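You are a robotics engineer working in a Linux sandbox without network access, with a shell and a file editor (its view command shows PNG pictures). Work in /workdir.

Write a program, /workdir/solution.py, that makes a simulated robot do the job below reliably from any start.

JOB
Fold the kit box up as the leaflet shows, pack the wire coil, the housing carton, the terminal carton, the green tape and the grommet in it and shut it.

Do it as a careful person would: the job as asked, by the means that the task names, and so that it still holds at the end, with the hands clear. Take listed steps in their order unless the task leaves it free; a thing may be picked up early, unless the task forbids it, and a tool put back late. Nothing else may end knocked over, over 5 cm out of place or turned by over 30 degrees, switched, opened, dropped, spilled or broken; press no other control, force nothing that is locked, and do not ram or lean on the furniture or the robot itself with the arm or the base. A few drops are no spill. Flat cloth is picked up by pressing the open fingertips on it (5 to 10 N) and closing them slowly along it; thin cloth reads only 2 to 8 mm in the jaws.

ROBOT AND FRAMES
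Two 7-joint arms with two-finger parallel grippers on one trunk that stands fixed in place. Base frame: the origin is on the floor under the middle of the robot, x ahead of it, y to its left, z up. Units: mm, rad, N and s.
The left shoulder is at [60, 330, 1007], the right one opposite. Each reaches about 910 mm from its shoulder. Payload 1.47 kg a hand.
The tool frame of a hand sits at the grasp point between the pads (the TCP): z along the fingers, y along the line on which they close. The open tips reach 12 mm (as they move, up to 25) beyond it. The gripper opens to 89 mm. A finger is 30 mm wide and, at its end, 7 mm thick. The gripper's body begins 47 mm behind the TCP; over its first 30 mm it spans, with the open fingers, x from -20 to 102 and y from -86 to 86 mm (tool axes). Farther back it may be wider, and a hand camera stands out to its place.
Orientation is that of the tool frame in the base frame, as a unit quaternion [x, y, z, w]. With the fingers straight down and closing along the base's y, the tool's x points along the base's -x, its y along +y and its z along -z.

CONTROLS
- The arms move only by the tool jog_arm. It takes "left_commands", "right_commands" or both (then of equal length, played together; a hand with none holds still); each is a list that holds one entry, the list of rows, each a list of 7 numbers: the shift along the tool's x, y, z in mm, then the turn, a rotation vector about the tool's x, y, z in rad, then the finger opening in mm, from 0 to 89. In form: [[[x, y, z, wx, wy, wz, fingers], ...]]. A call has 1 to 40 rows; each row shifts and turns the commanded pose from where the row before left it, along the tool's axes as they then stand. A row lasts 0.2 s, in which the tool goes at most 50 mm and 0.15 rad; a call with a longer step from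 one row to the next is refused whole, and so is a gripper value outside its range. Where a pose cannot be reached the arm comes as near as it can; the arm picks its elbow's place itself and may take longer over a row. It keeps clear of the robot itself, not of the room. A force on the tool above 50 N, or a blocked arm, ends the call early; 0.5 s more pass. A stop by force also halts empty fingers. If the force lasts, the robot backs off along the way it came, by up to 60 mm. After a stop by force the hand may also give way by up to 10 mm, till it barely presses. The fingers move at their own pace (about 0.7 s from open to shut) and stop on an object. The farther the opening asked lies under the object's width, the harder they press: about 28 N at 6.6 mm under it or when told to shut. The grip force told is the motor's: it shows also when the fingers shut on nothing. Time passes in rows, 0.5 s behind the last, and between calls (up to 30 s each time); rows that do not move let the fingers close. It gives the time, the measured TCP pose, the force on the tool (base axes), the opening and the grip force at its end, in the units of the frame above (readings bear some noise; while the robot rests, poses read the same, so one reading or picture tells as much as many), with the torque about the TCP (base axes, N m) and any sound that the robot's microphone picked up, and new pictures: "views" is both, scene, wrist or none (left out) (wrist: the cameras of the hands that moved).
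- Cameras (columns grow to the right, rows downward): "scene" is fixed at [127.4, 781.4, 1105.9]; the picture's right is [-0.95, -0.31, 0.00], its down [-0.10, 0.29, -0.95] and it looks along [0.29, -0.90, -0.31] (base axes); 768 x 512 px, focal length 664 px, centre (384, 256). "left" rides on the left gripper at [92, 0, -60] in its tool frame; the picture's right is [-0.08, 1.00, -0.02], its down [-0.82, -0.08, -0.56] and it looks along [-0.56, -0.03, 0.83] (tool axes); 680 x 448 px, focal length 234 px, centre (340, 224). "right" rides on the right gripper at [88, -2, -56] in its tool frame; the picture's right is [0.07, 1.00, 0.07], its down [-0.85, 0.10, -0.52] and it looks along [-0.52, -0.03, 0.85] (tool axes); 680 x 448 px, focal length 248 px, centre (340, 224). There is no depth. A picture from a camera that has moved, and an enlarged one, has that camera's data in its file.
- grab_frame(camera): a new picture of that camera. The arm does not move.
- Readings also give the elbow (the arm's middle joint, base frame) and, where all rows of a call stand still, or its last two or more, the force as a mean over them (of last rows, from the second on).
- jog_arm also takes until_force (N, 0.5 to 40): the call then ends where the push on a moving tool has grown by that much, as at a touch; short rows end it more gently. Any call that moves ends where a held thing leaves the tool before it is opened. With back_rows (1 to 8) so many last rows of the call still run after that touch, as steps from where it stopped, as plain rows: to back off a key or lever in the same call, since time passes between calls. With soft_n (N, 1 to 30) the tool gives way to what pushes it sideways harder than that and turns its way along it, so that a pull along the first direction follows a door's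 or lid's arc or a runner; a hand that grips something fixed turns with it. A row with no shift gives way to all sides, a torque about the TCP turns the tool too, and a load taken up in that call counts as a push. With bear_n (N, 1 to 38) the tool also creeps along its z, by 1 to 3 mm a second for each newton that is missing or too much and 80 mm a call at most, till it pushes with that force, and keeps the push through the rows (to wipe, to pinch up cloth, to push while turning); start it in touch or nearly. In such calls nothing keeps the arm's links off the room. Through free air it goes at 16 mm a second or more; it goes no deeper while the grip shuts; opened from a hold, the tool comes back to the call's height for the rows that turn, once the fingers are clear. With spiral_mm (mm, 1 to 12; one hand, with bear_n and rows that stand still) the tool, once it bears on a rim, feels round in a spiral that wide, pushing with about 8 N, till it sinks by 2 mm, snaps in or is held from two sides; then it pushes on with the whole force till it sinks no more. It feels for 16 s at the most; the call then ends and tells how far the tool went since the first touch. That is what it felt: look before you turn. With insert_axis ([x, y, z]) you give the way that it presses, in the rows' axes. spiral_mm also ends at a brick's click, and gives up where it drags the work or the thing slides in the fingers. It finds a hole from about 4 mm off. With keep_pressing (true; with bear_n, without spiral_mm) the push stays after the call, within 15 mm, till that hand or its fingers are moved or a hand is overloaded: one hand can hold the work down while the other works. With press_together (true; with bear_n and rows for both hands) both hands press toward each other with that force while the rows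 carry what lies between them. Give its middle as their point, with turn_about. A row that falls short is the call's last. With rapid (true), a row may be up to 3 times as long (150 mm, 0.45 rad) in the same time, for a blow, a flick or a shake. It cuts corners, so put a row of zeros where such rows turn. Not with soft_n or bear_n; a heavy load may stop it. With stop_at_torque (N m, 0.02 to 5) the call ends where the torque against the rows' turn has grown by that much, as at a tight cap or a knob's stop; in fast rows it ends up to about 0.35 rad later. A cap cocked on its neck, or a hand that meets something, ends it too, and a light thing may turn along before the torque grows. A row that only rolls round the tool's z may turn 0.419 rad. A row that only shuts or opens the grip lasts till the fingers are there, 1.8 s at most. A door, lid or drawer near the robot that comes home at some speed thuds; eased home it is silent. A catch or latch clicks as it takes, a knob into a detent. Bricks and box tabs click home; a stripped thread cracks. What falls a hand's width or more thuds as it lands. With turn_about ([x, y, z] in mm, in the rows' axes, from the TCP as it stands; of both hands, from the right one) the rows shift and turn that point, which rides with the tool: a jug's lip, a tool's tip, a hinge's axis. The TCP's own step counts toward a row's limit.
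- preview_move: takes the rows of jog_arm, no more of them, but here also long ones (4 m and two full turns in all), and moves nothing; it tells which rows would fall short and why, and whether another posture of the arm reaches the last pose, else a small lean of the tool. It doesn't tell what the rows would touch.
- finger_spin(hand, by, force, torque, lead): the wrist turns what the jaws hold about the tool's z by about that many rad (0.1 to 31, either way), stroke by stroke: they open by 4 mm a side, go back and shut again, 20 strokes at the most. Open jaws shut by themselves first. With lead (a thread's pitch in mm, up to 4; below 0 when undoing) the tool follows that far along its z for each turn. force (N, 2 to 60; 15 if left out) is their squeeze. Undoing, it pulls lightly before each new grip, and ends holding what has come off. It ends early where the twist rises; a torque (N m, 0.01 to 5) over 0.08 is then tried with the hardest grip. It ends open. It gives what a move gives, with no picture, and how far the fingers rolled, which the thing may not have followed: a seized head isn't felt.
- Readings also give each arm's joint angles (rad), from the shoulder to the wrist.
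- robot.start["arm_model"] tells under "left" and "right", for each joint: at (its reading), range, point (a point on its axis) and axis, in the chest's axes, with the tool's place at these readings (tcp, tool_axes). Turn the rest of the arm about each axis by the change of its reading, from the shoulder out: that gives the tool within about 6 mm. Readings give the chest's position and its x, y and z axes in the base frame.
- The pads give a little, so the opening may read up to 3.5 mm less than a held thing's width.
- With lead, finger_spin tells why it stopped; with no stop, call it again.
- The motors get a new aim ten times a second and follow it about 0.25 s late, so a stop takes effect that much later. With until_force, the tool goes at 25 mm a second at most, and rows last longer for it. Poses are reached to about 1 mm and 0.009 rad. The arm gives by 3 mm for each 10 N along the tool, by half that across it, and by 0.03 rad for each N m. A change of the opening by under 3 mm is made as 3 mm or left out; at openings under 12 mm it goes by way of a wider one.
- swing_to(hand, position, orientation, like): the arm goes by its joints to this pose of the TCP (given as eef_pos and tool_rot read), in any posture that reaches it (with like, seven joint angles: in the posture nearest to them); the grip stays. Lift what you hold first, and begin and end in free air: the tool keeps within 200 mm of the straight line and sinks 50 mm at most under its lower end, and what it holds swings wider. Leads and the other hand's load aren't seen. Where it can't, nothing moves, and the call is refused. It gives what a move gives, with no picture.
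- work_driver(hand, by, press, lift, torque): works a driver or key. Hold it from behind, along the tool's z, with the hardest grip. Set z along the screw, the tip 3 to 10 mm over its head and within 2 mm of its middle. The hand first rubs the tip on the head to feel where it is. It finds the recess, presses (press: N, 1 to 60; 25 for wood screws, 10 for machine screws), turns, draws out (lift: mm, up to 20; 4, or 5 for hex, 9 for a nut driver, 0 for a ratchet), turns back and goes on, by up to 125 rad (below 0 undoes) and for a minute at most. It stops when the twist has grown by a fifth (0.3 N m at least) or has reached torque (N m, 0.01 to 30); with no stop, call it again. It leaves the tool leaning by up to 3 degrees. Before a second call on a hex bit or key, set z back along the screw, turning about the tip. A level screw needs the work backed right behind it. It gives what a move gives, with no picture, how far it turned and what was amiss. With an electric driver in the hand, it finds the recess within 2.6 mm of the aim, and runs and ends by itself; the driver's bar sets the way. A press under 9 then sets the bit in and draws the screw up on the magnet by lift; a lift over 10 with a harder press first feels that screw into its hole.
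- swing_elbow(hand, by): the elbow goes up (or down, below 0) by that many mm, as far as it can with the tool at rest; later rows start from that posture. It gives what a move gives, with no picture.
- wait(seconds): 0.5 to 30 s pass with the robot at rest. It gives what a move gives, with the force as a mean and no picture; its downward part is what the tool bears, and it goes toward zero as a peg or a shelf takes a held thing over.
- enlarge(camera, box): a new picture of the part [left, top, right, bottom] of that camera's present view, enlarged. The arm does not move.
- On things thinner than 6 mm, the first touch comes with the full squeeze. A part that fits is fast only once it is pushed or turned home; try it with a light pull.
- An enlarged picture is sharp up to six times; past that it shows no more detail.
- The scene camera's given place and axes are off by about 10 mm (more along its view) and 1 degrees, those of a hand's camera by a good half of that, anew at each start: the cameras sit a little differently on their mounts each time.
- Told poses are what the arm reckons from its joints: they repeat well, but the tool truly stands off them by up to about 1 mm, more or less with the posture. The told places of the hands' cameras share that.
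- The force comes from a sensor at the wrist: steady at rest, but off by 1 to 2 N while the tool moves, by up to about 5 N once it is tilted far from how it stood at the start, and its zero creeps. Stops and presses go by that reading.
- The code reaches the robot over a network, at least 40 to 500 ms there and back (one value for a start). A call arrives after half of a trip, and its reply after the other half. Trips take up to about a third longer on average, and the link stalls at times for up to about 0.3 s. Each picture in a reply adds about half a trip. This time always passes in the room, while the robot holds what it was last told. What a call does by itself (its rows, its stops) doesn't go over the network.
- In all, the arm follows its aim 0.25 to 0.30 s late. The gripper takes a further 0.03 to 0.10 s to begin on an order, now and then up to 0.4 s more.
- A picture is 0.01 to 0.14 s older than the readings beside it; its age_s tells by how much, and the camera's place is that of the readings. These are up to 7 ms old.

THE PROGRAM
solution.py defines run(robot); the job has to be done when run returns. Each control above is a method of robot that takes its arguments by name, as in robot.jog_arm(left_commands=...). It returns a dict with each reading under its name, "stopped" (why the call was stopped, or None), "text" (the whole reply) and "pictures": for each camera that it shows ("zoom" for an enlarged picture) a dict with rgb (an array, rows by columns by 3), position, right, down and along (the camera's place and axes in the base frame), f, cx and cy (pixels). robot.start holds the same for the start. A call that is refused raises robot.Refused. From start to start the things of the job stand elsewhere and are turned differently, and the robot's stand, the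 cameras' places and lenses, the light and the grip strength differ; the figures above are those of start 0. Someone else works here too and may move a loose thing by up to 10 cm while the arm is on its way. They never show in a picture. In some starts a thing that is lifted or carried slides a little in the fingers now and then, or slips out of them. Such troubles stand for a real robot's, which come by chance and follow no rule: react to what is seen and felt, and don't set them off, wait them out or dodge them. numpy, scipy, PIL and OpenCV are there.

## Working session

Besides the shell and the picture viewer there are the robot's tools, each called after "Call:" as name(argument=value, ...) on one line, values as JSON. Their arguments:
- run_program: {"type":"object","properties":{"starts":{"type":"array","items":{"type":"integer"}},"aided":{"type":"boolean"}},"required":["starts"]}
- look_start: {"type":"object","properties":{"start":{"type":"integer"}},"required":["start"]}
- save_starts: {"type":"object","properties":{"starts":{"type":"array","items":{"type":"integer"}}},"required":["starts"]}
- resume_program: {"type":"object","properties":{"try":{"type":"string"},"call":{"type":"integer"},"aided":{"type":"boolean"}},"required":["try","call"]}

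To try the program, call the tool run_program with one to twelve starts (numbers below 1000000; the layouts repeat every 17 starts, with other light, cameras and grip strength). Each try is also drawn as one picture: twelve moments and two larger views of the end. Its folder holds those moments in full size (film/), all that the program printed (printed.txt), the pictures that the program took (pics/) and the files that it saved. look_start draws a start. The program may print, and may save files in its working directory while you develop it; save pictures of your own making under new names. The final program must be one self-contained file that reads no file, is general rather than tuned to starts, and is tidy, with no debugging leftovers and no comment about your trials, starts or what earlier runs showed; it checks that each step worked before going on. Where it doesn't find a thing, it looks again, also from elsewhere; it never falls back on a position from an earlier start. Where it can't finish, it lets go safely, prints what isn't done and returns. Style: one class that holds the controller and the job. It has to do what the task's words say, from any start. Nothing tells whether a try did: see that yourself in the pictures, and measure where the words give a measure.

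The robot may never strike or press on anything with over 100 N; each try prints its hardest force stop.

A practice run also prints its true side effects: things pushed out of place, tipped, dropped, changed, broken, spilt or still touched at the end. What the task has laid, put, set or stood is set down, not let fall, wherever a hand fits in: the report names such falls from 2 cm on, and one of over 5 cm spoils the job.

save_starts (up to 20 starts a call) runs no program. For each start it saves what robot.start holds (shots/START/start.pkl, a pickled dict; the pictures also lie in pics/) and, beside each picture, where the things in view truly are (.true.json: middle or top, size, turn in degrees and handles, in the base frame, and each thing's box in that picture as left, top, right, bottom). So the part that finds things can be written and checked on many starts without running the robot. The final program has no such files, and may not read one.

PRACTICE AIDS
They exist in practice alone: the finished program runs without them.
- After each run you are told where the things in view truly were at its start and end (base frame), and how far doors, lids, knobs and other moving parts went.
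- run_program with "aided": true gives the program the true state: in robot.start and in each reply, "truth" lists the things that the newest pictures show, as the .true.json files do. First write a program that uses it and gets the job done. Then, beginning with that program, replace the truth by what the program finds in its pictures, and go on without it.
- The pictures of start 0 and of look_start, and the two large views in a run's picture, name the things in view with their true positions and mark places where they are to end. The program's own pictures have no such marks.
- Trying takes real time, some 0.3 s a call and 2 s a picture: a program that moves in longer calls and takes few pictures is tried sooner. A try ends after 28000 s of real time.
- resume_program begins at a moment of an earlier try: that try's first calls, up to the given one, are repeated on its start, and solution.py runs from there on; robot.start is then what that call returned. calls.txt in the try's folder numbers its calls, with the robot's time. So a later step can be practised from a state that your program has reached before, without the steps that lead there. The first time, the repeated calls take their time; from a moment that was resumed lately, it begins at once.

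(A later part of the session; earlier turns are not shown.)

```bash
cd /workdir && ls src exp old && cat mk.sh && cat src/10_head.py src/20_math.py src/30_motion.py
```

```text
exp:
e1.py
e10.py
e11.py
e12.py
e13.py
e2.py
e3.py
e4.py
e5.py
e6.py
e7.py
e8.py
e9.py
r.py
survey.py

old:
lib.py
prim.py
steps_046.py

src:
10_head.py
20_math.py
30_motion.py
#!/bin/bash
cat /workdir/src/*.py "$@" > /workdir/solution.py; python3 -m py_compile /workdir/solution.py
"""Folds the kit box as its leaflet shows, packs the five parts in it and shuts it.

Box frame: the origin lies on the table under the middle of the box's floor, v points to the
lid, u to the side wall that is farther from the robot, z up. The hand on the lid's side is the
"rear" hand, the other the "front" hand. Lengths are in mm, forces in N, angles in degrees.
"""
import itertools
from collections import namedtuple

import cv2
import numpy as np
from scipy import ndimage, optimize
from scipy.spatial.transform import Rotation

X, Y, Z = U, V, _ = np.eye(3)
HANDS = ('left', 'right')
SIDE = {'left': 1, 'right': -1}
OPEN = 89

# One waypoint of a hand: TCP, tool axes, finger opening, longest row. None keeps what was.
Aim = namedtuple('Aim', 'p R gap step', defaults=(None,) * 4)
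STAY = Aim()


def unit(v):
    return np.asarray(v, float) / np.linalg.norm(v)


def turn(axis, angle):
    return Rotation.from_rotvec(unit(axis) * np.radians(angle)).as_matrix()


def cos(angle):
    return np.cos(np.radians(angle))


def sin(angle):
    return np.sin(np.radians(angle))


def heading(v):
    return np.degrees(np.arctan2(v[1], v[0]))


def level(angle):
    """The horizontal direction with this heading."""
    return X * cos(angle) + Y * sin(angle)


def wrap(angle, period=360):
    return (angle + period / 2) % period - period / 2


def axes(fingers, camera):
    """Tool axes with the fingers along one direction and the camera toward another."""
    z = unit(fingers)
    x = unit(camera - z * (camera @ z))
    return np.column_stack([x, np.cross(z, x), z])


def upright(camera, toward=X, lean=0):
    """Tool axes with the fingers down and the wrist leaning toward a direction."""
    return axes(-Z * cos(lean) - toward * sin(lean), camera)


def tip_length(gap):
    """How far the fingertips reach beyond the TCP at this opening."""
    return np.interp(gap, [0, 20, 45, 60, 75, 89], [24, 25, 23.5, 21.3, 17.5, 12.2])


def forward(arm, q):
    """TCP, tool axes and Jacobian (mm and rad for each rad) of an arm at joint angles q."""
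    R, t, points, spindles = np.eye(3), np.zeros(3), [], []
    turns = Rotation.from_rotvec(arm['axis'] * (q - arm['at'])[:, None]).as_matrix()
    for M, point, axis in zip(turns, arm['point'], arm['axis']):
        points.append(R @ point + t)
        spindles.append(R @ axis)
        t, R = t + R @ (point - M @ point), R @ M
    tcp = R @ arm['tcp'] + t
    return tcp, R @ arm['tool_axes'], np.hstack([np.cross(spindles, tcp - points), spindles]).T


def inverse(arm, q, p, R, rounds=4):
    """Joint angles near q for a pose; the wrist's roll is left without limits."""
    q = np.array(q, float)
    scale = np.array([300., 300, 300, 1, 1, 1])
    for _ in range(rounds):
        tcp, tool, J = forward(arm, q)
        J = J / scale[:, None]
        error = np.r_[p - tcp, Rotation.from_matrix(R @ tool.T).as_rotvec()] / scale
        change = J.T @ np.linalg.solve(J @ J.T + 1e-3 * np.eye(6), error)
        q += change / max(1, abs(change).max() / .4)
    return q


def project(view, points):
    """Columns and rows of base frame points in a picture."""
    d = (points - view['eye']) @ view['axes']
    return view['centre'] + view['f'] * d[..., :2] / np.maximum(d[..., 2:], 1)


class KitBoxJob:
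    def __init__(self, robot):
        self.robot = robot
        self.now = dict(robot.start)
        self.gap = dict.fromkeys(HANDS, OPEN)
        self.sent, self.arm, self.mount, self.press_axis = {}, {}, {}, {}
        self.lens_error = {hand: np.zeros(7) for hand in HANDS}
        chest = np.array(robot.start['chest position'])
        for hand in HANDS:
            self.sync(hand)
            arm = {key: np.array(value, float) for key, value in robot.start['arm_model'][hand].items()}
            arm.update(point=arm['point'] + chest, tcp=arm['tcp'] + chest, tool_axes=arm['tool_axes'].T)
            self.arm[hand] = arm
            self.mount[hand] = self.tool(hand).T @ (robot.start['pictures'][hand]['position'] - self.tcp(hand))
        self.rear, self.front = HANDS
        self.origin, self.frame = np.array([0., 0, 740]), np.eye(3)

    # ------------------------------------------------------------------ readings

    def tcp(self, hand):
        return np.array(self.now[hand + '_eef_pos'], float)

    def tool(self, hand):
        return Rotation.from_quat(self.now[hand + '_tool_rot']).as_matrix()

    def width(self, hand):
        return self.now[hand + '_gripper_width']

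    def force(self, hand):
        return np.array(self.now[hand + '_ft_force'], float)

    def torque(self, hand):
        return np.array(self.now[hand + '_ft_torque'], float)

    def joints(self, hand):
        return np.array(self.now[hand + '_joint angles'], float)

    def shoulder(self, hand):
        return self.arm[hand]['point'][0]

    def tip(self, hand):
        """The point between the fingertips, in the box frame."""
        return self.to_box(self.tcp(hand) + self.tool(hand)[:, 2] * tip_length(self.width(hand)))

    def to_base(self, points):
        return self.origin + np.asarray(points, float) @ self.frame.T

    def to_box(self, points):
        return (points - self.origin) @ self.frame

    def give(self, hand):
        """How far the fingertips yield to a force, in mm for each N."""
        _, R, J = forward(self.arm[hand], self.joints(hand))
        J = J[:3] + np.cross(J[3:].T, R[:, 2] * tip_length(0)).T
        return J @ np.diag([1.1] * 4 + [1.5] * 3) @ J.T / 1e6 + R @ np.diag([.13, .13, .26]) @ R.T

    # ------------------------------------------------------------------ motion

    def sync(self, hand):
        self.sent[hand] = self.tcp(hand), self.tool(hand)

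    def aim(self, tip, R, gap=0, step=None):
        """The waypoint for a place of the fingertips and tool axes given in the box frame."""
        R = axes(self.frame @ R[:, 2], self.frame @ R[:, 0])
        return Aim(self.to_base(tip) - R[:, 2] * tip_length(gap), R, gap, step)

    def path(self, hand, aims, step, swing):
        """One pose for each row through the waypoints, rolling the way that the wrist allows."""
        (p, R), gap, q, poses = self.sent[hand], self.gap[hand], self.joints(hand), []
        arm = self.arm[hand]
        for aim in aims:
            goal, Q = p if aim.p is None else aim.p, R if aim.R is None else aim.R
            gap = gap if aim.gap is None else aim.gap
            quat = Rotation.from_matrix(R.T @ Q).as_quat()
            roll = wrap(2 * np.degrees(np.arctan2(quat[2], quat[3])))
            lean = Rotation.from_matrix(R.T @ Q @ turn(Z, -roll)).as_rotvec()
            options = []
            for roll in (roll, roll - np.copysign(360, roll)):
                n = int(np.ceil(max(.5, np.linalg.norm(goal - p) / (aim.step or step),
                                    np.hypot(np.linalg.norm(lean), np.radians(roll)) / swing)))
                leg = [Aim(p + (goal - p) * t, R @ Rotation.from_rotvec(lean * t).as_matrix() @ turn(Z, roll * t), gap)
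                       for t in np.arange(1, n + 1) / n]
                end = q
                for pose in leg[2::3] + leg[-1:]:
                    end = inverse(arm, end, pose.p, pose.R, 3)
                options.append((abs(end[6]), leg, end))
                if abs(end[6]) < np.pi or n < 3:
                    break
            _, leg, q = min(options, key=lambda option: option[0])
            poses += leg
            p, R = goal, Q
        return poses

    def move_both(self, plans, step=45, swing=.14, **options):
        """Plays waypoints for one or both hands; tells whether they ran to their end."""
        paths = {hand: self.path(hand, aims, step, swing) for hand, aims in plans.items()}
        length = max(map(len, paths.values()))
        for first in range(0, length, 40):
            rows = {}
            for hand, path in paths.items():
                part = (path + path[-1:] * (length - len(path)))[first:first + 40]
                rows[hand + '_commands'] = [[
                    [*map(float, R.T @ (b.p - p)), *map(float, Rotation.from_matrix(R.T @ b.R).as_rotvec()),
                     float(np.clip(b.gap, 0, OPEN))] for (p, R, *_), b in zip([self.sent[hand]] + part, part)]]
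                self.sent[hand], self.gap[hand] = part[-1][:2], part[-1].gap
            self.note(self.robot.jog_arm(**rows, **options))
            for hand in paths:
                lag = np.linalg.norm(self.tcp(hand) - self.sent[hand][0])
                if self.now['stopped'] or 'bear_n' in options:
                    self.sync(hand)
                elif lag > 6 + 1.2 * np.linalg.norm(self.force(hand)):
                    self.sync(hand)
                    self.now['stopped'] = f'the {hand} arm fell short by {lag:.0f} mm'
            if self.now['stopped']:
                return False
        return True

    def note(self, reply):
        self.now.update({'heard': '', 'stopped': None, **reply})

    def try_move(self, hand, *aims, **options):
        return self.move_both({hand: aims}, **options)

    def move(self, hand, *aims, **options):
        if not self.try_move(hand, *aims, **options):
            raise RuntimeError(f'a move was stopped: {self.now["stopped"]}')

    def wait(self, seconds):
        self.note(self.robot.wait(seconds=seconds))

    def travel(self, hand, aim, height):
        """Goes up, across with the fingertips at least this high over the table, and down to the aim."""
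        self.sync(hand)
        floor = [-np.inf, -np.inf, self.origin[2] + height + tip_length(0)]
        self.move(hand, Aim(np.maximum(self.tcp(hand), floor)), Aim(np.maximum(aim.p, floor), aim.R, aim.gap), aim)
        self.sync(hand)

    def photo(self, hand):
        """A picture from a hand's camera, with the camera's place as told."""
        picture = self.robot.grab_frame(camera=hand)['pictures'][hand]
        return dict(hand=hand, rgb=picture['rgb'], eye=np.array(picture['position'], float), f=picture['f'],
                    axes=np.column_stack([picture['right'], picture['down'], picture['along']]),
                    centre=np.array([picture['cx'], picture['cy']]) - .5,
                    hands={h: (self.tcp(h), self.tool(h), self.width(h)) for h in HANDS})

    def overhead(self, hand, eye, bearing, tilt=30):
        """The waypoint that puts a hand's camera at this place, looking down."""
        R = upright(level(bearing), level(bearing), -tilt)
        return Aim(eye - R @ self.mount[hand], R, OPEN)
```

```bash
cd /workdir && cat old/lib.py old/prim.py old/steps_046.py
```

```text
import numpy as np, cv2, pickle
from scipy.spatial.transform import Rotation as Rot
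np.set_printoptions(precision=1, suppress=True, linewidth=200)
ARM={'left': {'at': [0.63827, -0.14661, 0.06824, 1.85982, 0.00873, 1.4296, -2.43735], 'range': [[-3.05433, 3.05433], [-2.02458, 2.05949], [-3.05433, 3.05433], [-0.05236, 3.15905], [-3.05433, 3.05433], [-1.65806, 3.10669], [-3.05433, 3.05433]], 'point': [[60.0, 330.0, 0.0], [60.0, 330.0, 0.0], [25.6, 355.5, 289.9], [65.1, 321.8, 297.5], [331.3, 94.5, 325.5], [331.3, 94.5, 325.5], [389.2, 45.4, 228.4]], 'axis': [[0.0, 0.0, -1.0], [0.5959, 0.8031, 0.0], [0.1174, -0.0871, -0.9893], [0.6487, 0.761, 0.01], [-0.7542, 0.641, 0.1423], [0.6478, 0.7618, 0.0014], [0.0002, -0.002, 1.0]], 'slides': [False, False, False, False, False, False, False], 'tcp': [389.1, 45.7, 78.6], 'tool_axes': [[-1.0, 0.0005, 0.0002], [0.0005, 1.0, 0.002], [-0.0002, 0.002, -1.0]]}, 'right': {'at': [-0.97983, -0.63321, -0.11519, 2.56179, -0.07278, 1.21196, 2.09457], 'range': [[-3.05433, 3.05433], [-2.02458, 2.05949], [-3.05433, 3.05433], [-0.05236, 3.15905], [-3.05433, 3.05433], [-1.65806, 3.10669], [-3.05433, 3.05433]], 'point': [[60.0, -330.0, 0.0], [60.0, -330.0, 0.0], [-36.6, -186.0, 236.2], [-18.2, -224.3, 267.1], [150.8, -528.3, 218.7], [150.8, -528.3, 218.7], [188.8, -594.0, 121.6]], 'axis': [[0.0, 0.0, 1.0], [0.8304, 0.5572, 0.0], [-0.3297, 0.4914, 0.8061], [0.8765, 0.4765, 0.068], [0.468, -0.8105, -0.3523], [0.866, 0.5, 0.0], [-0.0006, 0.001, -1.0]], 'slides': [False, False, False, False, False, False, False], 'tcp': [188.7, -593.9, -28.2], 'tool_axes': [[-1.0, 0.0001, 0.0006], [0.0002, 1.0, 0.001], [-0.0006, 0.001, -1.0]]}}
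def unit(v):
    v=np.asarray(v,float); return v/np.linalg.norm(v)
def rot(axis,deg): return Rot.from_rotvec(unit(axis)*np.radians(deg)).as_matrix()
def frame(z,x):
    z=unit(z); x=np.asarray(x,float); x=unit(x-z*(x@z)); return np.column_stack([x,np.cross(z,x),z])
class Arm:
    def __init__(s,m,chest):
        s.at=np.array(m['at']); s.rng=np.array(m['range']); s.pt=np.array(m['point'])+chest; s.ax=np.array([unit(a) for a in m['axis']])
        s.tcp=np.array(m['tcp'])+chest; s.R0=Rot.from_matrix(np.array(m['tool_axes']).T).as_matrix()
    def fk(s,q):
        R=np.eye(3); t=np.zeros(3); P=[];A=[]
        for M,p,a in zip(Rot.from_rotvec(s.ax*(q-s.at)[:,None]).as_matrix(),s.pt,s.ax):
            P.append(R@p+t); A.append(R@a); t=t+R@(p-M@p); R=R@M
        return R@s.tcp+t,R@s.R0,np.array(P),np.array(A)
    def ik(s,q,p,Q,n=12,pull=.3):
        q=np.array(q,float)
        for i in range(n):
            t,R,P,A=s.fk(q)
            e=np.r_[(p-t)/300,Rot.from_matrix(Q@R.T).as_rotvec()]
            J=np.vstack([np.cross(A,t-P).T/300,A.T]); Ji=J.T@np.linalg.inv(J@J.T+1e-3*np.eye(6))
            z=np.zeros(7); z[2]=-pull*q[2]*(i<n-3)
            d=Ji@e+z-Ji@(J@z); q+=d*min(1,.4/max(1e-9,abs(d).max()))
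            q[:6]=np.clip(q[:6],s.rng[:6,0],s.rng[:6,1])
        return q,np.linalg.norm(e)*300
class Bot:
    def __init__(s,robot):
        s.r=robot; s.st={}; s.take(robot.start)
        s.g={h:(89. if s.st[h+'_gripper_width']>87 else 0. if s.st[h+'_grip_force']>5 else max(0,s.st[h+'_gripper_width'])) for h in('left','right')}
        s.n=0; s.T={}; s.cmd={}
        am=robot.start.get('arm_model') or ARM
        s.arm={h:Arm(am[h],np.array([0,0,1007.])) for h in s.g}
        for h in s.g: s.sync(h)
        for t in robot.start.get('truth',[]): s.T[t['name']]=t
    def sync(s,h): s.cmd[h]=(s.pos(h),s.R(h))
    def take(s,r):
        s.st.update({k:v for k,v in r.items()}); return r
    def pos(s,h): return np.array(s.st[h+'_eef_pos'],float)
    def R(s,h): return Rot.from_quat(s.st[h+'_tool_rot']).as_matrix()
    def F(s,h): return np.array(s.st[h+'_ft_force'],float)
    def q(s,h): return np.array(s.st[h+'_joint angles'],float)
    def rows(s,h,poses):
        p,R=s.cmd[h]; out=[]
        for q,Q,g in poses:
            out.append([*(R.T@(q-p)),*Rot.from_matrix(R.T@Q).as_rotvec(),g]); p,R=q,Q
        return [[float(a) for a in r] for r in out]
    def dense(s,h,wps,step=45,turn=.14):
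        (p,R),g=s.cmd[h],s.g[h]; out=[]; jq=s.q(h)
        for w in wps:
            q=p if w[0] is None else np.array(w[0],float); Q=R if len(w)<2 or w[1] is None else w[1]
            if len(w)>2 and w[2] is not None: g=w[2]
            qt=Rot.from_matrix(R.T@Q).as_quat(canonical=True); tw=2*np.arctan2(qt[2],qt[3])
            sw=Rot.from_matrix(R.T@Q@rot([0,0,1],-np.degrees(tw))).as_rotvec()
            def seg(tw):
                n=int(max(1,np.ceil(np.linalg.norm(q-p)/(w[3] if len(w)>3 else step)-1e-6),np.ceil(np.hypot(np.linalg.norm(sw),tw)/turn)))
                return [(p+(q-p)*i/n,R@Rot.from_rotvec(sw*i/n).as_matrix()@rot([0,0,1],np.degrees(tw)*i/n),g) for i in range(1,n+1)]
            sg=seg(tw)
            if len(sg)>2:
                for a in sg[1::2]+sg[-1:]: jq,err=s.arm[h].ik(jq,a[0],a[1],4,0)
                if abs(jq[6])>np.pi:
                    sgn=np.sign(s.arm[h].ax[6]@s.arm[h].R0[:,2]); k=np.sign(jq[6])*2*np.pi
                    sg=seg(tw-sgn*k); jq[6]-=k; print('long way round',h)
            out+=sg; p,R=q,Q
        return out
    def go(s,left=None,right=None,step=45,turn=.14,**kw):
        P={h:s.dense(h,w,step,turn) for h,w in(('left',left),('right',right)) if w}
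        n=max(map(len,P.values()))
        for h in P: P[h]+= [P[h][-1]]*(n-len(P[h]))
        for i in range(0,n,40):
            r=s.take(s.r.jog_arm(**{h+'_commands':[s.rows(h,P[h][i:i+40])] for h in P},**kw))
            note=r['text'].split('time_s')[0].strip()
            for h in P:
                path=[s.cmd[h]]+P[h][i:i+40]
                *s.cmd[h],s.g[h]=path[-1]
                if 'bear_n' in kw or 'soft_n' in kw: s.cmd[h]=(s.pos(h),s.R(h) if 'soft_n' in kw else s.cmd[h][1])
                elif r['stopped']:
                    best=None
                    for a,c in zip(path,path[1:]):
                        d=c[0]-a[0]; t=np.clip((s.pos(h)-a[0])@d/max(d@d,1e-9),0,1); x=a[0]+t*d; e=np.linalg.norm(x-s.pos(h))
                        if best is None or e<best[0]: best=(e,x,a[1]@Rot.from_rotvec(Rot.from_matrix(a[1].T@c[1]).as_rotvec()*t).as_matrix())
                    s.cmd[h]=best[1:]
            if note and 'changed by as much' not in note: print('NOTE',note[:300])
            for h in P:
                if np.linalg.norm(s.pos(h)-s.cmd[h][0])>4+1.2*np.linalg.norm(s.F(h)): print('SHORT',h,s.pos(h)-s.cmd[h][0],[l for l in r['text'].split('\n') if 'short' in l or 'reach' in l]); raise SystemExit
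            if r['stopped']: break
        return r
    def trim(s,h):
        p,R=s.cmd[h]; s.sync(h); s.mv(h,(p,R))
    def mv(s,h,*wps,**kw): return s.go(**{h:list(wps)},**kw)
    def pic(s,cam,name=None,box=None):
        r=s.r.enlarge(camera=cam,box=[int(b) for b in box]) if box is not None else s.r.grab_frame(camera=cam)
        p=r['pictures']['zoom' if box is not None else cam]
        tr=r.get('truth',[]); tr=tr if isinstance(tr,list) else tr['things']
        for t in tr: s.T[t['name']]=t
        s.seen=tr
        if name: pickle.dump(p,open(name+'.pkl','wb')); cv2.imwrite(name+'.png',p['rgb'][:,:,::-1])
        return p
    def angles(s,tag='',cam='scene',name=None,box=None):
        s.pic(cam,name,box)
        print(tag,'t=%.0f'%s.st['time_s'],{t['name'][8:] or 'box':(t['now'] if 'now' in t else (t.get('centre'),t['yaw'],t.get('tilt'))) for t in s.seen if t['name'].startswith('kit') and 'inside' not in t['name'] and t.get('now',1)!=0})
def project(p,X):
    d=np.asarray(X,float)-p['position']; z=d@p['along']
    return np.stack([p['cx']+p['f']*(d@p['right'])/z,p['cy']+p['f']*(d@p['down'])/z],-1)
LOC={'kit box':(0,0),'kit box lid':(0,239.5),'kit box back wall':(0,122.5),'kit box lid flap':(0,351.5),'kit box left side':(-117,0),'kit box right side':(117,0),'kit box front wall':(0,-122.5),'kit box inner wall':(0,-179.5),'kit box left front ear':(-117.5,-122.5),'kit box left back ear':(-117.5,121.5),'kit box left lid wing':(-107,243),'kit box right lid wing':(107,243)}
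def truepose(b):
    A=np.array([LOC[k] for k in LOC if k in b.T],float); C=np.array([b.T[k]['centre'][:2] for k in LOC if k in b.T])
    a=A-A.mean(0); c=C-C.mean(0); yaw=np.degrees(np.arctan2((a[:,0]*c[:,1]-a[:,1]*c[:,0]).sum(),(a*c).sum()))
    B=rot([0,0,1],yaw); o=C.mean(0)-B[:2,:2]@A.mean(0)
    return np.array([*o,b.T['kit box']['foot_top_z'][0]]),B
Z=np.array([0,0,1.])
SH={'left side':'LS','right side':'RS','left front ear':'lfe','right front ear':'rfe','left back ear':'lbe','right back ear':'rbe','front wall':'FW','wall top':'top','inner wall':'in','back wall':'BW','lid':'lid','lid flap':'flap','left lid wing':'lw','right lid wing':'rw'}
def tipz(g): return np.interp(g,[0,20,45,60,75,89],[24,25,23.5,21.3,17.5,12.2])
class X(Bot):
    def setup(s):
        s.pose(); s.holder=None; s.last={}
    def take(s,r):
        if 'truth' in r: s.live={t['name']:t for t in r['truth']}
        return Bot.take(s,r)
    def pose(s):
        L=s.live; t=L['kit box']; A=[(0,0)]; C=[t['centre'][:2]]
        for k,f,a in [('left side','pivot',(-91.6,0)),('right side','pivot',(91.6,0)),('back wall','pivot',(0,96.6)),('front wall','pivot',(0,-96.6))]:
            if 'kit box '+k in L: A.append(a); C.append(L['kit box '+k][f][:2])
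        for k in ('lid','lid flap','inner wall'):
            if 'kit box '+k in L:
                c=np.array(L['kit box '+k]['centre'][:2]); d=(c-C[0])@rot(Z,t['yaw'])[:2,1]; A.append((0,d)); C.append(c)
        A=np.array(A,float); C=np.array(C); a=A-A.mean(0); c=C-C.mean(0)
        yaw=np.degrees(np.arctan2((a[:,0]*c[:,1]-a[:,1]*c[:,0]).sum(),(a*c).sum())) if len(A)>1 else t['yaw']
        s.B=rot(Z,yaw); s.O=np.array([*(C.mean(0)-s.B[:2,:2]@A.mean(0)),getattr(s,'zt',t['foot_top_z'][0])])
    def W(s,*p): return s.O+s.B@np.array(p if len(p)==3 else p[0],float)
    def loc(s,h): return s.B.T@(s.pos(h)+s.R(h)[:,2]*tipz(s.st[h+'_gripper_width'])-s.O)
    def f(s,h): return s.B.T@s.F(h)
    def P(s,p,R,g=0,step=None):
        R=s.B@R; w=(s.W(p)-R[:,2]*tipz(g),R,g)
        return w+(step,) if step else w
    def show(s,tag,h=None):
        t=s.live.get('kit box',{}); note=s.st['text'].split('time_s')[0]; snd=[l for l in s.st['text'].split('\n') if 'heard' in l]
        print(tag,'t%.0f'%s.st['time_s'],*((s.loc(h),s.f(h),'g%.1f'%s.st[h+'_gripper_width']) if h else ()),' '.join('%s %.0f'%(SH[k[8:]],v['now']) for k,v in sorted(s.live.items()) if 'now' in v and abs(v['now']-s.last.get(k,0))>1.5),*(('box',(s.B.T@(np.array(t['centre'])-s.O)).round(),t['yaw'],t['tilt']) if t and (np.linalg.norm(np.array(t['centre'])-s.O)>3 or t['tilt']) else ()),*snd); s.last.update({k:v['now'] for k,v in s.live.items() if 'now' in v and abs(v['now']-s.last.get(k,0))>1.5})
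    def look(s,*cams):
        for c in cams: s.take(s.r.grab_frame(camera=c))
    def travel(s,zsafe=130,**kw):
        a={}
        for h,w in kw.items():
            p=s.cmd[h][0]; z=s.O[2]+zsafe+24
            a[h]=[(np.array([p[0],p[1],max(p[2],z)]),),(np.array([w[0][0],w[0][1],max(z,w[0][2])]),w[1],w[2]),w]
        return s.go(**a)
    def C(s,h):
        t,R,P,A=s.arm[h].fk(s.q(h)); J=np.cross(A,t+R[:,2]*24-P).T/1000
        return J@np.diag([1.1]*4+[1.5]*3)@J.T+R@np.diag([.13,.13,.26])@R.T
    def press(s,h,n=30,side=(0,0,0)):
        F=-Z*n+s.B@np.array(side,float); s.ax=ax=unit(s.C(h)@F)
        s.mv(h,*[(None,)]*7,bear_n=float(min(38,F@ax)),keep_pressing=True,insert_axis=[float(a) for a in s.cmd[h][1].T@ax]); s.holder=h
    def release(s,h):
        s.sync(h); s.g[h]+=4; s.take(s.r.jog_arm(**{h+'_commands':[s.rows(h,s.dense(h,[(s.pos(h)-s.ax*45,)],10))]}))
        if s.st['stopped']: print(s.st['stopped'])
        s.sync(h)
    def edge_lift(s,h,edge,out,cam,push=12):
        edge=np.array(edge,float); out=np.array(out,float); e=np.cross(Z,out); g=50; half=g/2+4
        def at(d,z,F=0*Z,k=-1,yaw=-3.5,roll=5.5,st=None,g=g):
            T=rot(Z,yaw)@rot(out,roll)@rot(e,-1)
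            w=s.P(edge+out*d+Z*z+e*half*k+T@(out*15.5-e*half*k),T@DN(cam),g,st)
            return (w[0]-s.C(h)@s.B@F,)+w[1:]
        A=dict(k=1,yaw=3.5,roll=-1)
        s.mv(h,at(6,5,**A),at(6,-6,st=1.5,**A),until_force=2); edge[2]=s.loc(h)[2]-.8
        d=0; F=out*(push+1.5)+Z*3
        for i in range(4):
            s.mv(h,*([at(6,0,Z*2,**A),at(0,0,Z*2+out,**A)] if i==0 else []),at(d,0,F,st=4,**A)); f=s.f(h)@out-.4*max(0,s.f(h)[2])
            d-=np.clip((push-f)*.7,-3,6)
            if f>push-4: break
        s.show('push %.1f'%d,h); edge+=out*d; F=out*push-Z
        return at,[at(0,3,F,1,3.5,1),at(-.3,6.5,F,1,3.5),at(-.3,6.5,F,1,0),at(-.3,1,F)]
    def fold(s,h,edge,out,L,cam,top,hold,loads,push=12,shift=0):
        out=np.array(out,float); at,w=s.edge_lift(h,edge,out,cam,push); r=L-10
        for a in np.radians(np.arange(14,53,7.5)):
            w.append(at(-L*(1-np.cos(a)),L*np.sin(a)-np.interp(a,[.3,.9],[5.5,9]),out*np.interp(a,[.3,.9],[push,3])-Z*np.interp(a,[.3,.6],[2,1])))
        def on(deg):
            a=np.radians(deg); c,n=np.cos(a),np.sin(a); F=(out*n-Z*c)*np.interp(deg,*loads); t=np.interp(deg,[52,85],[1,0])
            d,z=(L*c+1.4*n,L*n-10) if deg<=90 else (r*c+1.4*n,r*n+1.4-1.4*c)
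            return at(d-L,z,F,-t,-3.5*t,5.5*t,g=50*t if t>.25 else 0)
        s.mv(h,*w,*map(on,np.linspace(60,top,int((top-60)/9)+1))); s.show('over',h); assert np.linalg.norm(s.F(h))>2
        s.take(s.r.wait(seconds=hold)); s.show('held',h)
        s.mv(h,*[at(r*np.cos(a)+6*np.sin(a)-L,r*np.sin(a)+2-6*np.cos(a),0*Z,0,0,0,g=0) for a in np.radians(np.linspace(top-10,90,5))],at(25-L,r,0*Z,0,0,0,g=0),at(25-L,75,0*Z,0,0,0,g=0),views='wrist'); s.show('free')
    def ear(s,h,su,sv,side,a1,R,r=44,hh=30,a0=-35):
        sa=np.radians(side); up=np.array([su*np.cos(sa),0,np.sin(sa)]); inn=np.array([-su*np.sin(sa),0,np.cos(sa)]); ev=np.array([0,sv,0.])
        H=np.array([su*91.6,sv*93.2,1.4]); w=[]
        for a in np.radians(np.linspace(a0,a1,int((a1-a0)/14)+1)):
            d=ev*np.cos(a)+inn*np.sin(a); n=-ev*np.sin(a)+inn*np.cos(a); nt=R.T@n
            half=max(15*abs(nt[0])+6.5*abs(nt[1]),8*abs(nt[0])+13*abs(nt[1]))
            w.append(s.P(H+up*hh+d*r-n*(half+1.4)-Z*10,R))
        return w
DN=lambda x:frame([0,0,-1],x)
def LEAN(d,deg,x):
    d=unit(d); a=np.radians(deg); return frame(-Z*np.cos(a)-d*np.sin(a),x)
K,F='left','right'
RK=LEAN([0,1,0],40,[0,-1,0])
def sides(b):
    R=DN([1,0,0])
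    b.go(left=[b.P((0,200,250),RK,50)],right=[b.P((-120,-150,250),R,0)])
    for su in (-1,1):
        b.travel(zsafe=70,left=b.P((-su*35,200,90),RK,50))
        b.travel(zsafe=70,right=b.P((su*167,10+15*su,8),R,50))
        b.travel(zsafe=20,left=b.P((-su*35,10,17),RK,50))
        b.press(K,30,(su*5,0,0)); b.pose()
        b.fold(F,(su*142.9,10+15*su,0),(su,0,0),51.3,[1,0,0],149,10,([130,140,150],[4,10,19]))
        b.release(K); b.pose()
def front_ears(b):
    b.travel(zsafe=70,left=b.P((0,200,90),RK,50))
    b.travel(zsafe=70,right=b.P((130,-140,90),DN([1,0,0])))
    b.travel(zsafe=70,left=b.P((0,50,17),RK,50))
    b.press(K,30); b.take(b.r.jog_arm(right_commands=[[[0]*7]],views='both')); b.pose()
    R=DN([1,0,0])
    for su in (1,-1):
        w=b.ear(F,su,-1,88,155,R)
        b.travel(zsafe=70,right=w[0]); b.mv(F,*w); b.show('ear',F); b.take(b.r.wait(seconds=2))
        b.mv(F,*w[::-1][:7],(w[-7][0]+Z*60,)); b.show('ear free')
def front(b):
    R=DN([1,0,0]); out=np.array([0,-1.,0])
    b.travel(zsafe=70,right=b.P((0,-227,8),DN([0,-1,0]),50))
    at,w=b.edge_lift(F,(0,-203,0),out,[0,-1,0],push=8)
    b.mv(F,*w)
    for v,z,f in [(-201.7,9.5,6),(-197.7,23,4.5),(-190.6,36,3.5),(-178.7,49,3),(-162.4,60,3)]:
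        b.mv(F,at(-203-v,z,out*f,st=8)); b.show('p',F)
    for v,z,t,g in [(-143.6,70,.5,25),(-123.5,82,0,0),(-100,85.5,0,0),(-77,82.5,0,0),(-63,74.5,0,0),(-58.5,66,0,0)]:
        b.mv(F,at(-203-v,z,out*2*t+(out+2*Z)*(1-t),-t,-3.5*t,5.5*t,8,g)); b.show('p',F)
    b.pose(); b.mv(F,b.P((0,-63,64),R)); b.show('turn',F)
    b.mv(F,*[b.P((0,-63-g/2,64),R,g) for g in (12,24,36,48,60)],(None,)); b.show('open',F)
def roll(b):
    b.pose()
    Rt=lambda t:LEAN([0,-1,0],t,[1,0,0])
    ey=lambda t:np.array([0,np.cos(np.radians(t)),np.sin(np.radians(t))])
    Ld=lambda v,z,g,t:b.P(np.array([0,v,z])-ey(t)*g/2,Rt(t),g)
    S=lambda v,z,g,t:b.P(np.array([0,v,z])+ey(t)*g/2,Rt(t),g)
    b.mv(F,Ld(-60,64,60,20)); b.show('a',F)
    for a in [(-56,60,58,20),(-55,52,54,20),(-55,44,52,20),(-58,35,48,20),(-62,27,42,16),(-68,20,33,12),(-76,17,24,8),(-84,16,15,3)]:
        b.mv(F,Ld(*a),(None,),step=5); b.show('s',F)
        if np.linalg.norm(b.F(F))>30: b.look(F); return
    b.look(F)
    b.mv(F,S(-94,14,0,0),(None,),(None,)); b.show('sq',F)
    b.look(F)
    b.mv(F,S(-110,14,30,0),(None,),S(-110,70,30,0)); b.show('open',F)
    b.look(F)
U=np.array([1.,0,0]); V=np.array([0,1.,0])
def pinch(b):
    R=DN([1,0,0])
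    b.mv(F,b.P((0,-93.5,62),R,36),(None,),b.P((0,-93.5,15),R,36),b.P((0,-93.5,15),R,0),(None,),(None,)); b.show('pinch',F)
def back_ears(b):
    R=DN([1,0,0])
    for su in (1,-1):
        w=b.ear(K,su,1,90,155,R,a0=-65)
        b.travel(zsafe=70,left=w[0]); b.mv(K,*w); b.show('ear',K); b.take(b.r.wait(seconds=2))
        b.mv(K,*w[::-1][:7],(w[-7][0]+Z*60,)); b.show('ear free')
def lidframe(be):
    a=np.radians(be); l=np.array([0,np.cos(a),np.sin(a)]); n=np.cross(U,l)
    return (lambda u,s,d=0:np.array([u,96.5,1.4])+l*(s-96.5)+n*d),l,n
def back_wall(b):
    R=DN([1,0,0]); RL=LEAN([0,1,0],45,[0,-1,0])
    b.travel(zsafe=80,left=b.P((0,410,55),RL))
    T=rot(U,14); c=np.array([0,-97,0.])
    b.mv(F,b.P(c+Z*15+T@np.array([0,3.5,15]),T@R),turn=.05,views='both'); b.show('tilt',F)
    b.mv(K,b.P((0,335,55),RL))
    b.mv(K,b.P((0,325,75),RL))
    b.go(right=[b.P((0,-93.5,15),R)],left=[b.P((0,305,95),RL,0,6)],turn=.05); b.show('down',K)
    b.mv(K,*[b.P(lidframe(a)[0](0,np.interp(a,[30,60],[335,310]),-12),RL) for a in range(30,101,10)]); b.show('up',K)
    b.take(b.r.wait(seconds=3))
    b.mv(K,*[b.P(lidframe(a)[0](0,np.interp(a,[40,70],[355,310]),-12),RL) for a in range(90,39,-10)],b.P(lidframe(35)[0](0,400,-12),RL),views='both'); b.show('free',K)
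def wing(b,su,be,top=150,cam=-1,hold=10,T=52,r=29,s=298):
    at,l,n=lidframe(be)
    def w(deg,g,back=0,tau=None):
        t=np.radians(tau or np.interp(deg,[15,130],[8,T]))
        a=np.radians(deg); d=su*U*np.cos(a)+n*np.sin(a); z=-(l*np.cos(t)+d*np.sin(t))
        return b.P(at(su*86.8,s)+d*r-z*back,frame(z,cam*d),g)
    b.mv(K,w(0,60,70))
    b.mv(K,w(0,60),w(0,0),(None,),(None,)); b.show('grip',K)
    b.mv(K,*[w(x,0) for x in np.linspace(0,135,19)[1:]]); b.show('tw',K); print(b.st['left_ft_torque'])
    for a in range(145,top+1,5):
        b.mv(K,w(a,0)); b.show('tw%d'%a,K); print(b.st['left_ft_torque'],[v['now'] for k,v in b.live.items() if 'wing' in k])
    b.take(b.r.wait(seconds=hold))
    b.mv(K,*[w(x,0,0,T) for x in np.linspace(top,95,7)[1:]],w(95,24,0,T),(None,),w(95,24,90,T)); b.show('rel',K)
def flap(b,be,hold=8,top=135):
    def w(be,fl,g,back=0):
        at,l,n=lidframe(be); d=lidframe(be+fl)[1]
        return b.P(at(0,330.3)+d*(16+back),frame(-d,U),g)
    b.mv(K,(b.W(0,420,240),),w(be,0,60,60))
    b.mv(K,w(be,0,60),w(be,0,0),(None,),(None,)); b.show('grip',K); print(b.q(K))
    b.mv(K,*[w(be+(3-be)*t,top*t,0) for t in np.linspace(0,1,14)[1:]]); b.show('down',K); print(b.q(K),b.st['left_ft_torque'])
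    b.take(b.r.wait(seconds=hold))
    b.mv(K,*[w(3+(20-3)*t,top*(1-.4*t),0) for t in np.linspace(0,1,7)[1:]],w(20,top*.6,24),(None,),w(20,top*.6,24,70)); b.show('rel',K)
def raise2(b):
    R=DN([1,0,0]); RL=LEAN([0,1,0],45,[0,-1,0])
    b.travel(zsafe=80,left=b.P((0,370,45),RL))
    T=rot(U,16); c=np.array([0,-97,0.])
    b.mv(F,b.P(c+Z*5+T@np.array([0,3.5,15]),T@R),turn=.05); b.show('tilt',F)
    b.mv(K,b.P((0,305,45),RL),b.P((0,295,70),RL))
    b.go(right=[b.P((0,-93.5,15),R)],left=[b.P((0,285,85),RL,0,6)],turn=.05); b.show('down',K)
    b.mv(K,*[b.P(lidframe(a)[0](0,305,-12),RL) for a in range(30,91,10)]); b.show('up',K)
def lidpt(lam,s,d,u=0):
    a=np.radians(lam); l=np.array([0,-np.sin(a),np.cos(a)]); o=np.array([0,np.cos(a),np.sin(a)])
    return np.array([u,96.5,52.2])+l*s+o*d
def lid_rest(b):
    RL=LEAN([0,1,0],45,[0,-1,0]); b.take(b.r.wait(seconds=3))
    b.mv(K,*[b.P(lidframe(a)[0](0,310,-12),RL) for a in range(80,29,-10)],b.P(lidframe(25)[0](0,365,-12),RL)); b.show('free',K)
def shut(b):
    R=DN([1,0,0]); RL=LEAN([0,1,0],45,[0,-1,0]); RB=LEAN([0,-1,0],22,[0,-1,0])
    b.mv(F,b.P((0,-93.5,15),R,30),(None,),b.P((0,-93.5,72),R,30),b.P((0,-99,72),RB,0),b.P((0,-99,56),RB,0))
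    b.press(F,15); b.show('hold',F)
    b.mv(K,b.P(lidframe(15)[0](0,365,-12),RL),*[b.P(lidframe(a)[0](0,305,-12),RL) for a in range(15,91,15)],*[b.P(lidpt(a,150,12),RL) for a in (10,20,28)]); b.show('28',K)
    for a in (44,52,60,68,74,80,85,88,92):
        b.mv(K,b.P(lidpt(a,150,12),RL),(None,)); b.show('l%d'%a,K)
        if a==85: b.release(F); b.mv(F,(b.pos(F)-b.B[:,1]*40,)); b.show('rel')
        if np.linalg.norm(b.F(K))>15: return
    pass
    b.mv(K,(b.pos(K)+Z*60,),step=10); b.show('up'); b.take(b.r.wait(seconds=5)); b.look('scene'); b.show('end')
    print(b.live.get('kit box lid'))
    b.mv(K,b.P(lidpt(95,150,12),RL),(None,),step=10); b.show('l',K)
    b.mv(K,(b.pos(K)+Z*60,),step=10); b.take(b.r.wait(seconds=10)); b.show('end')
```

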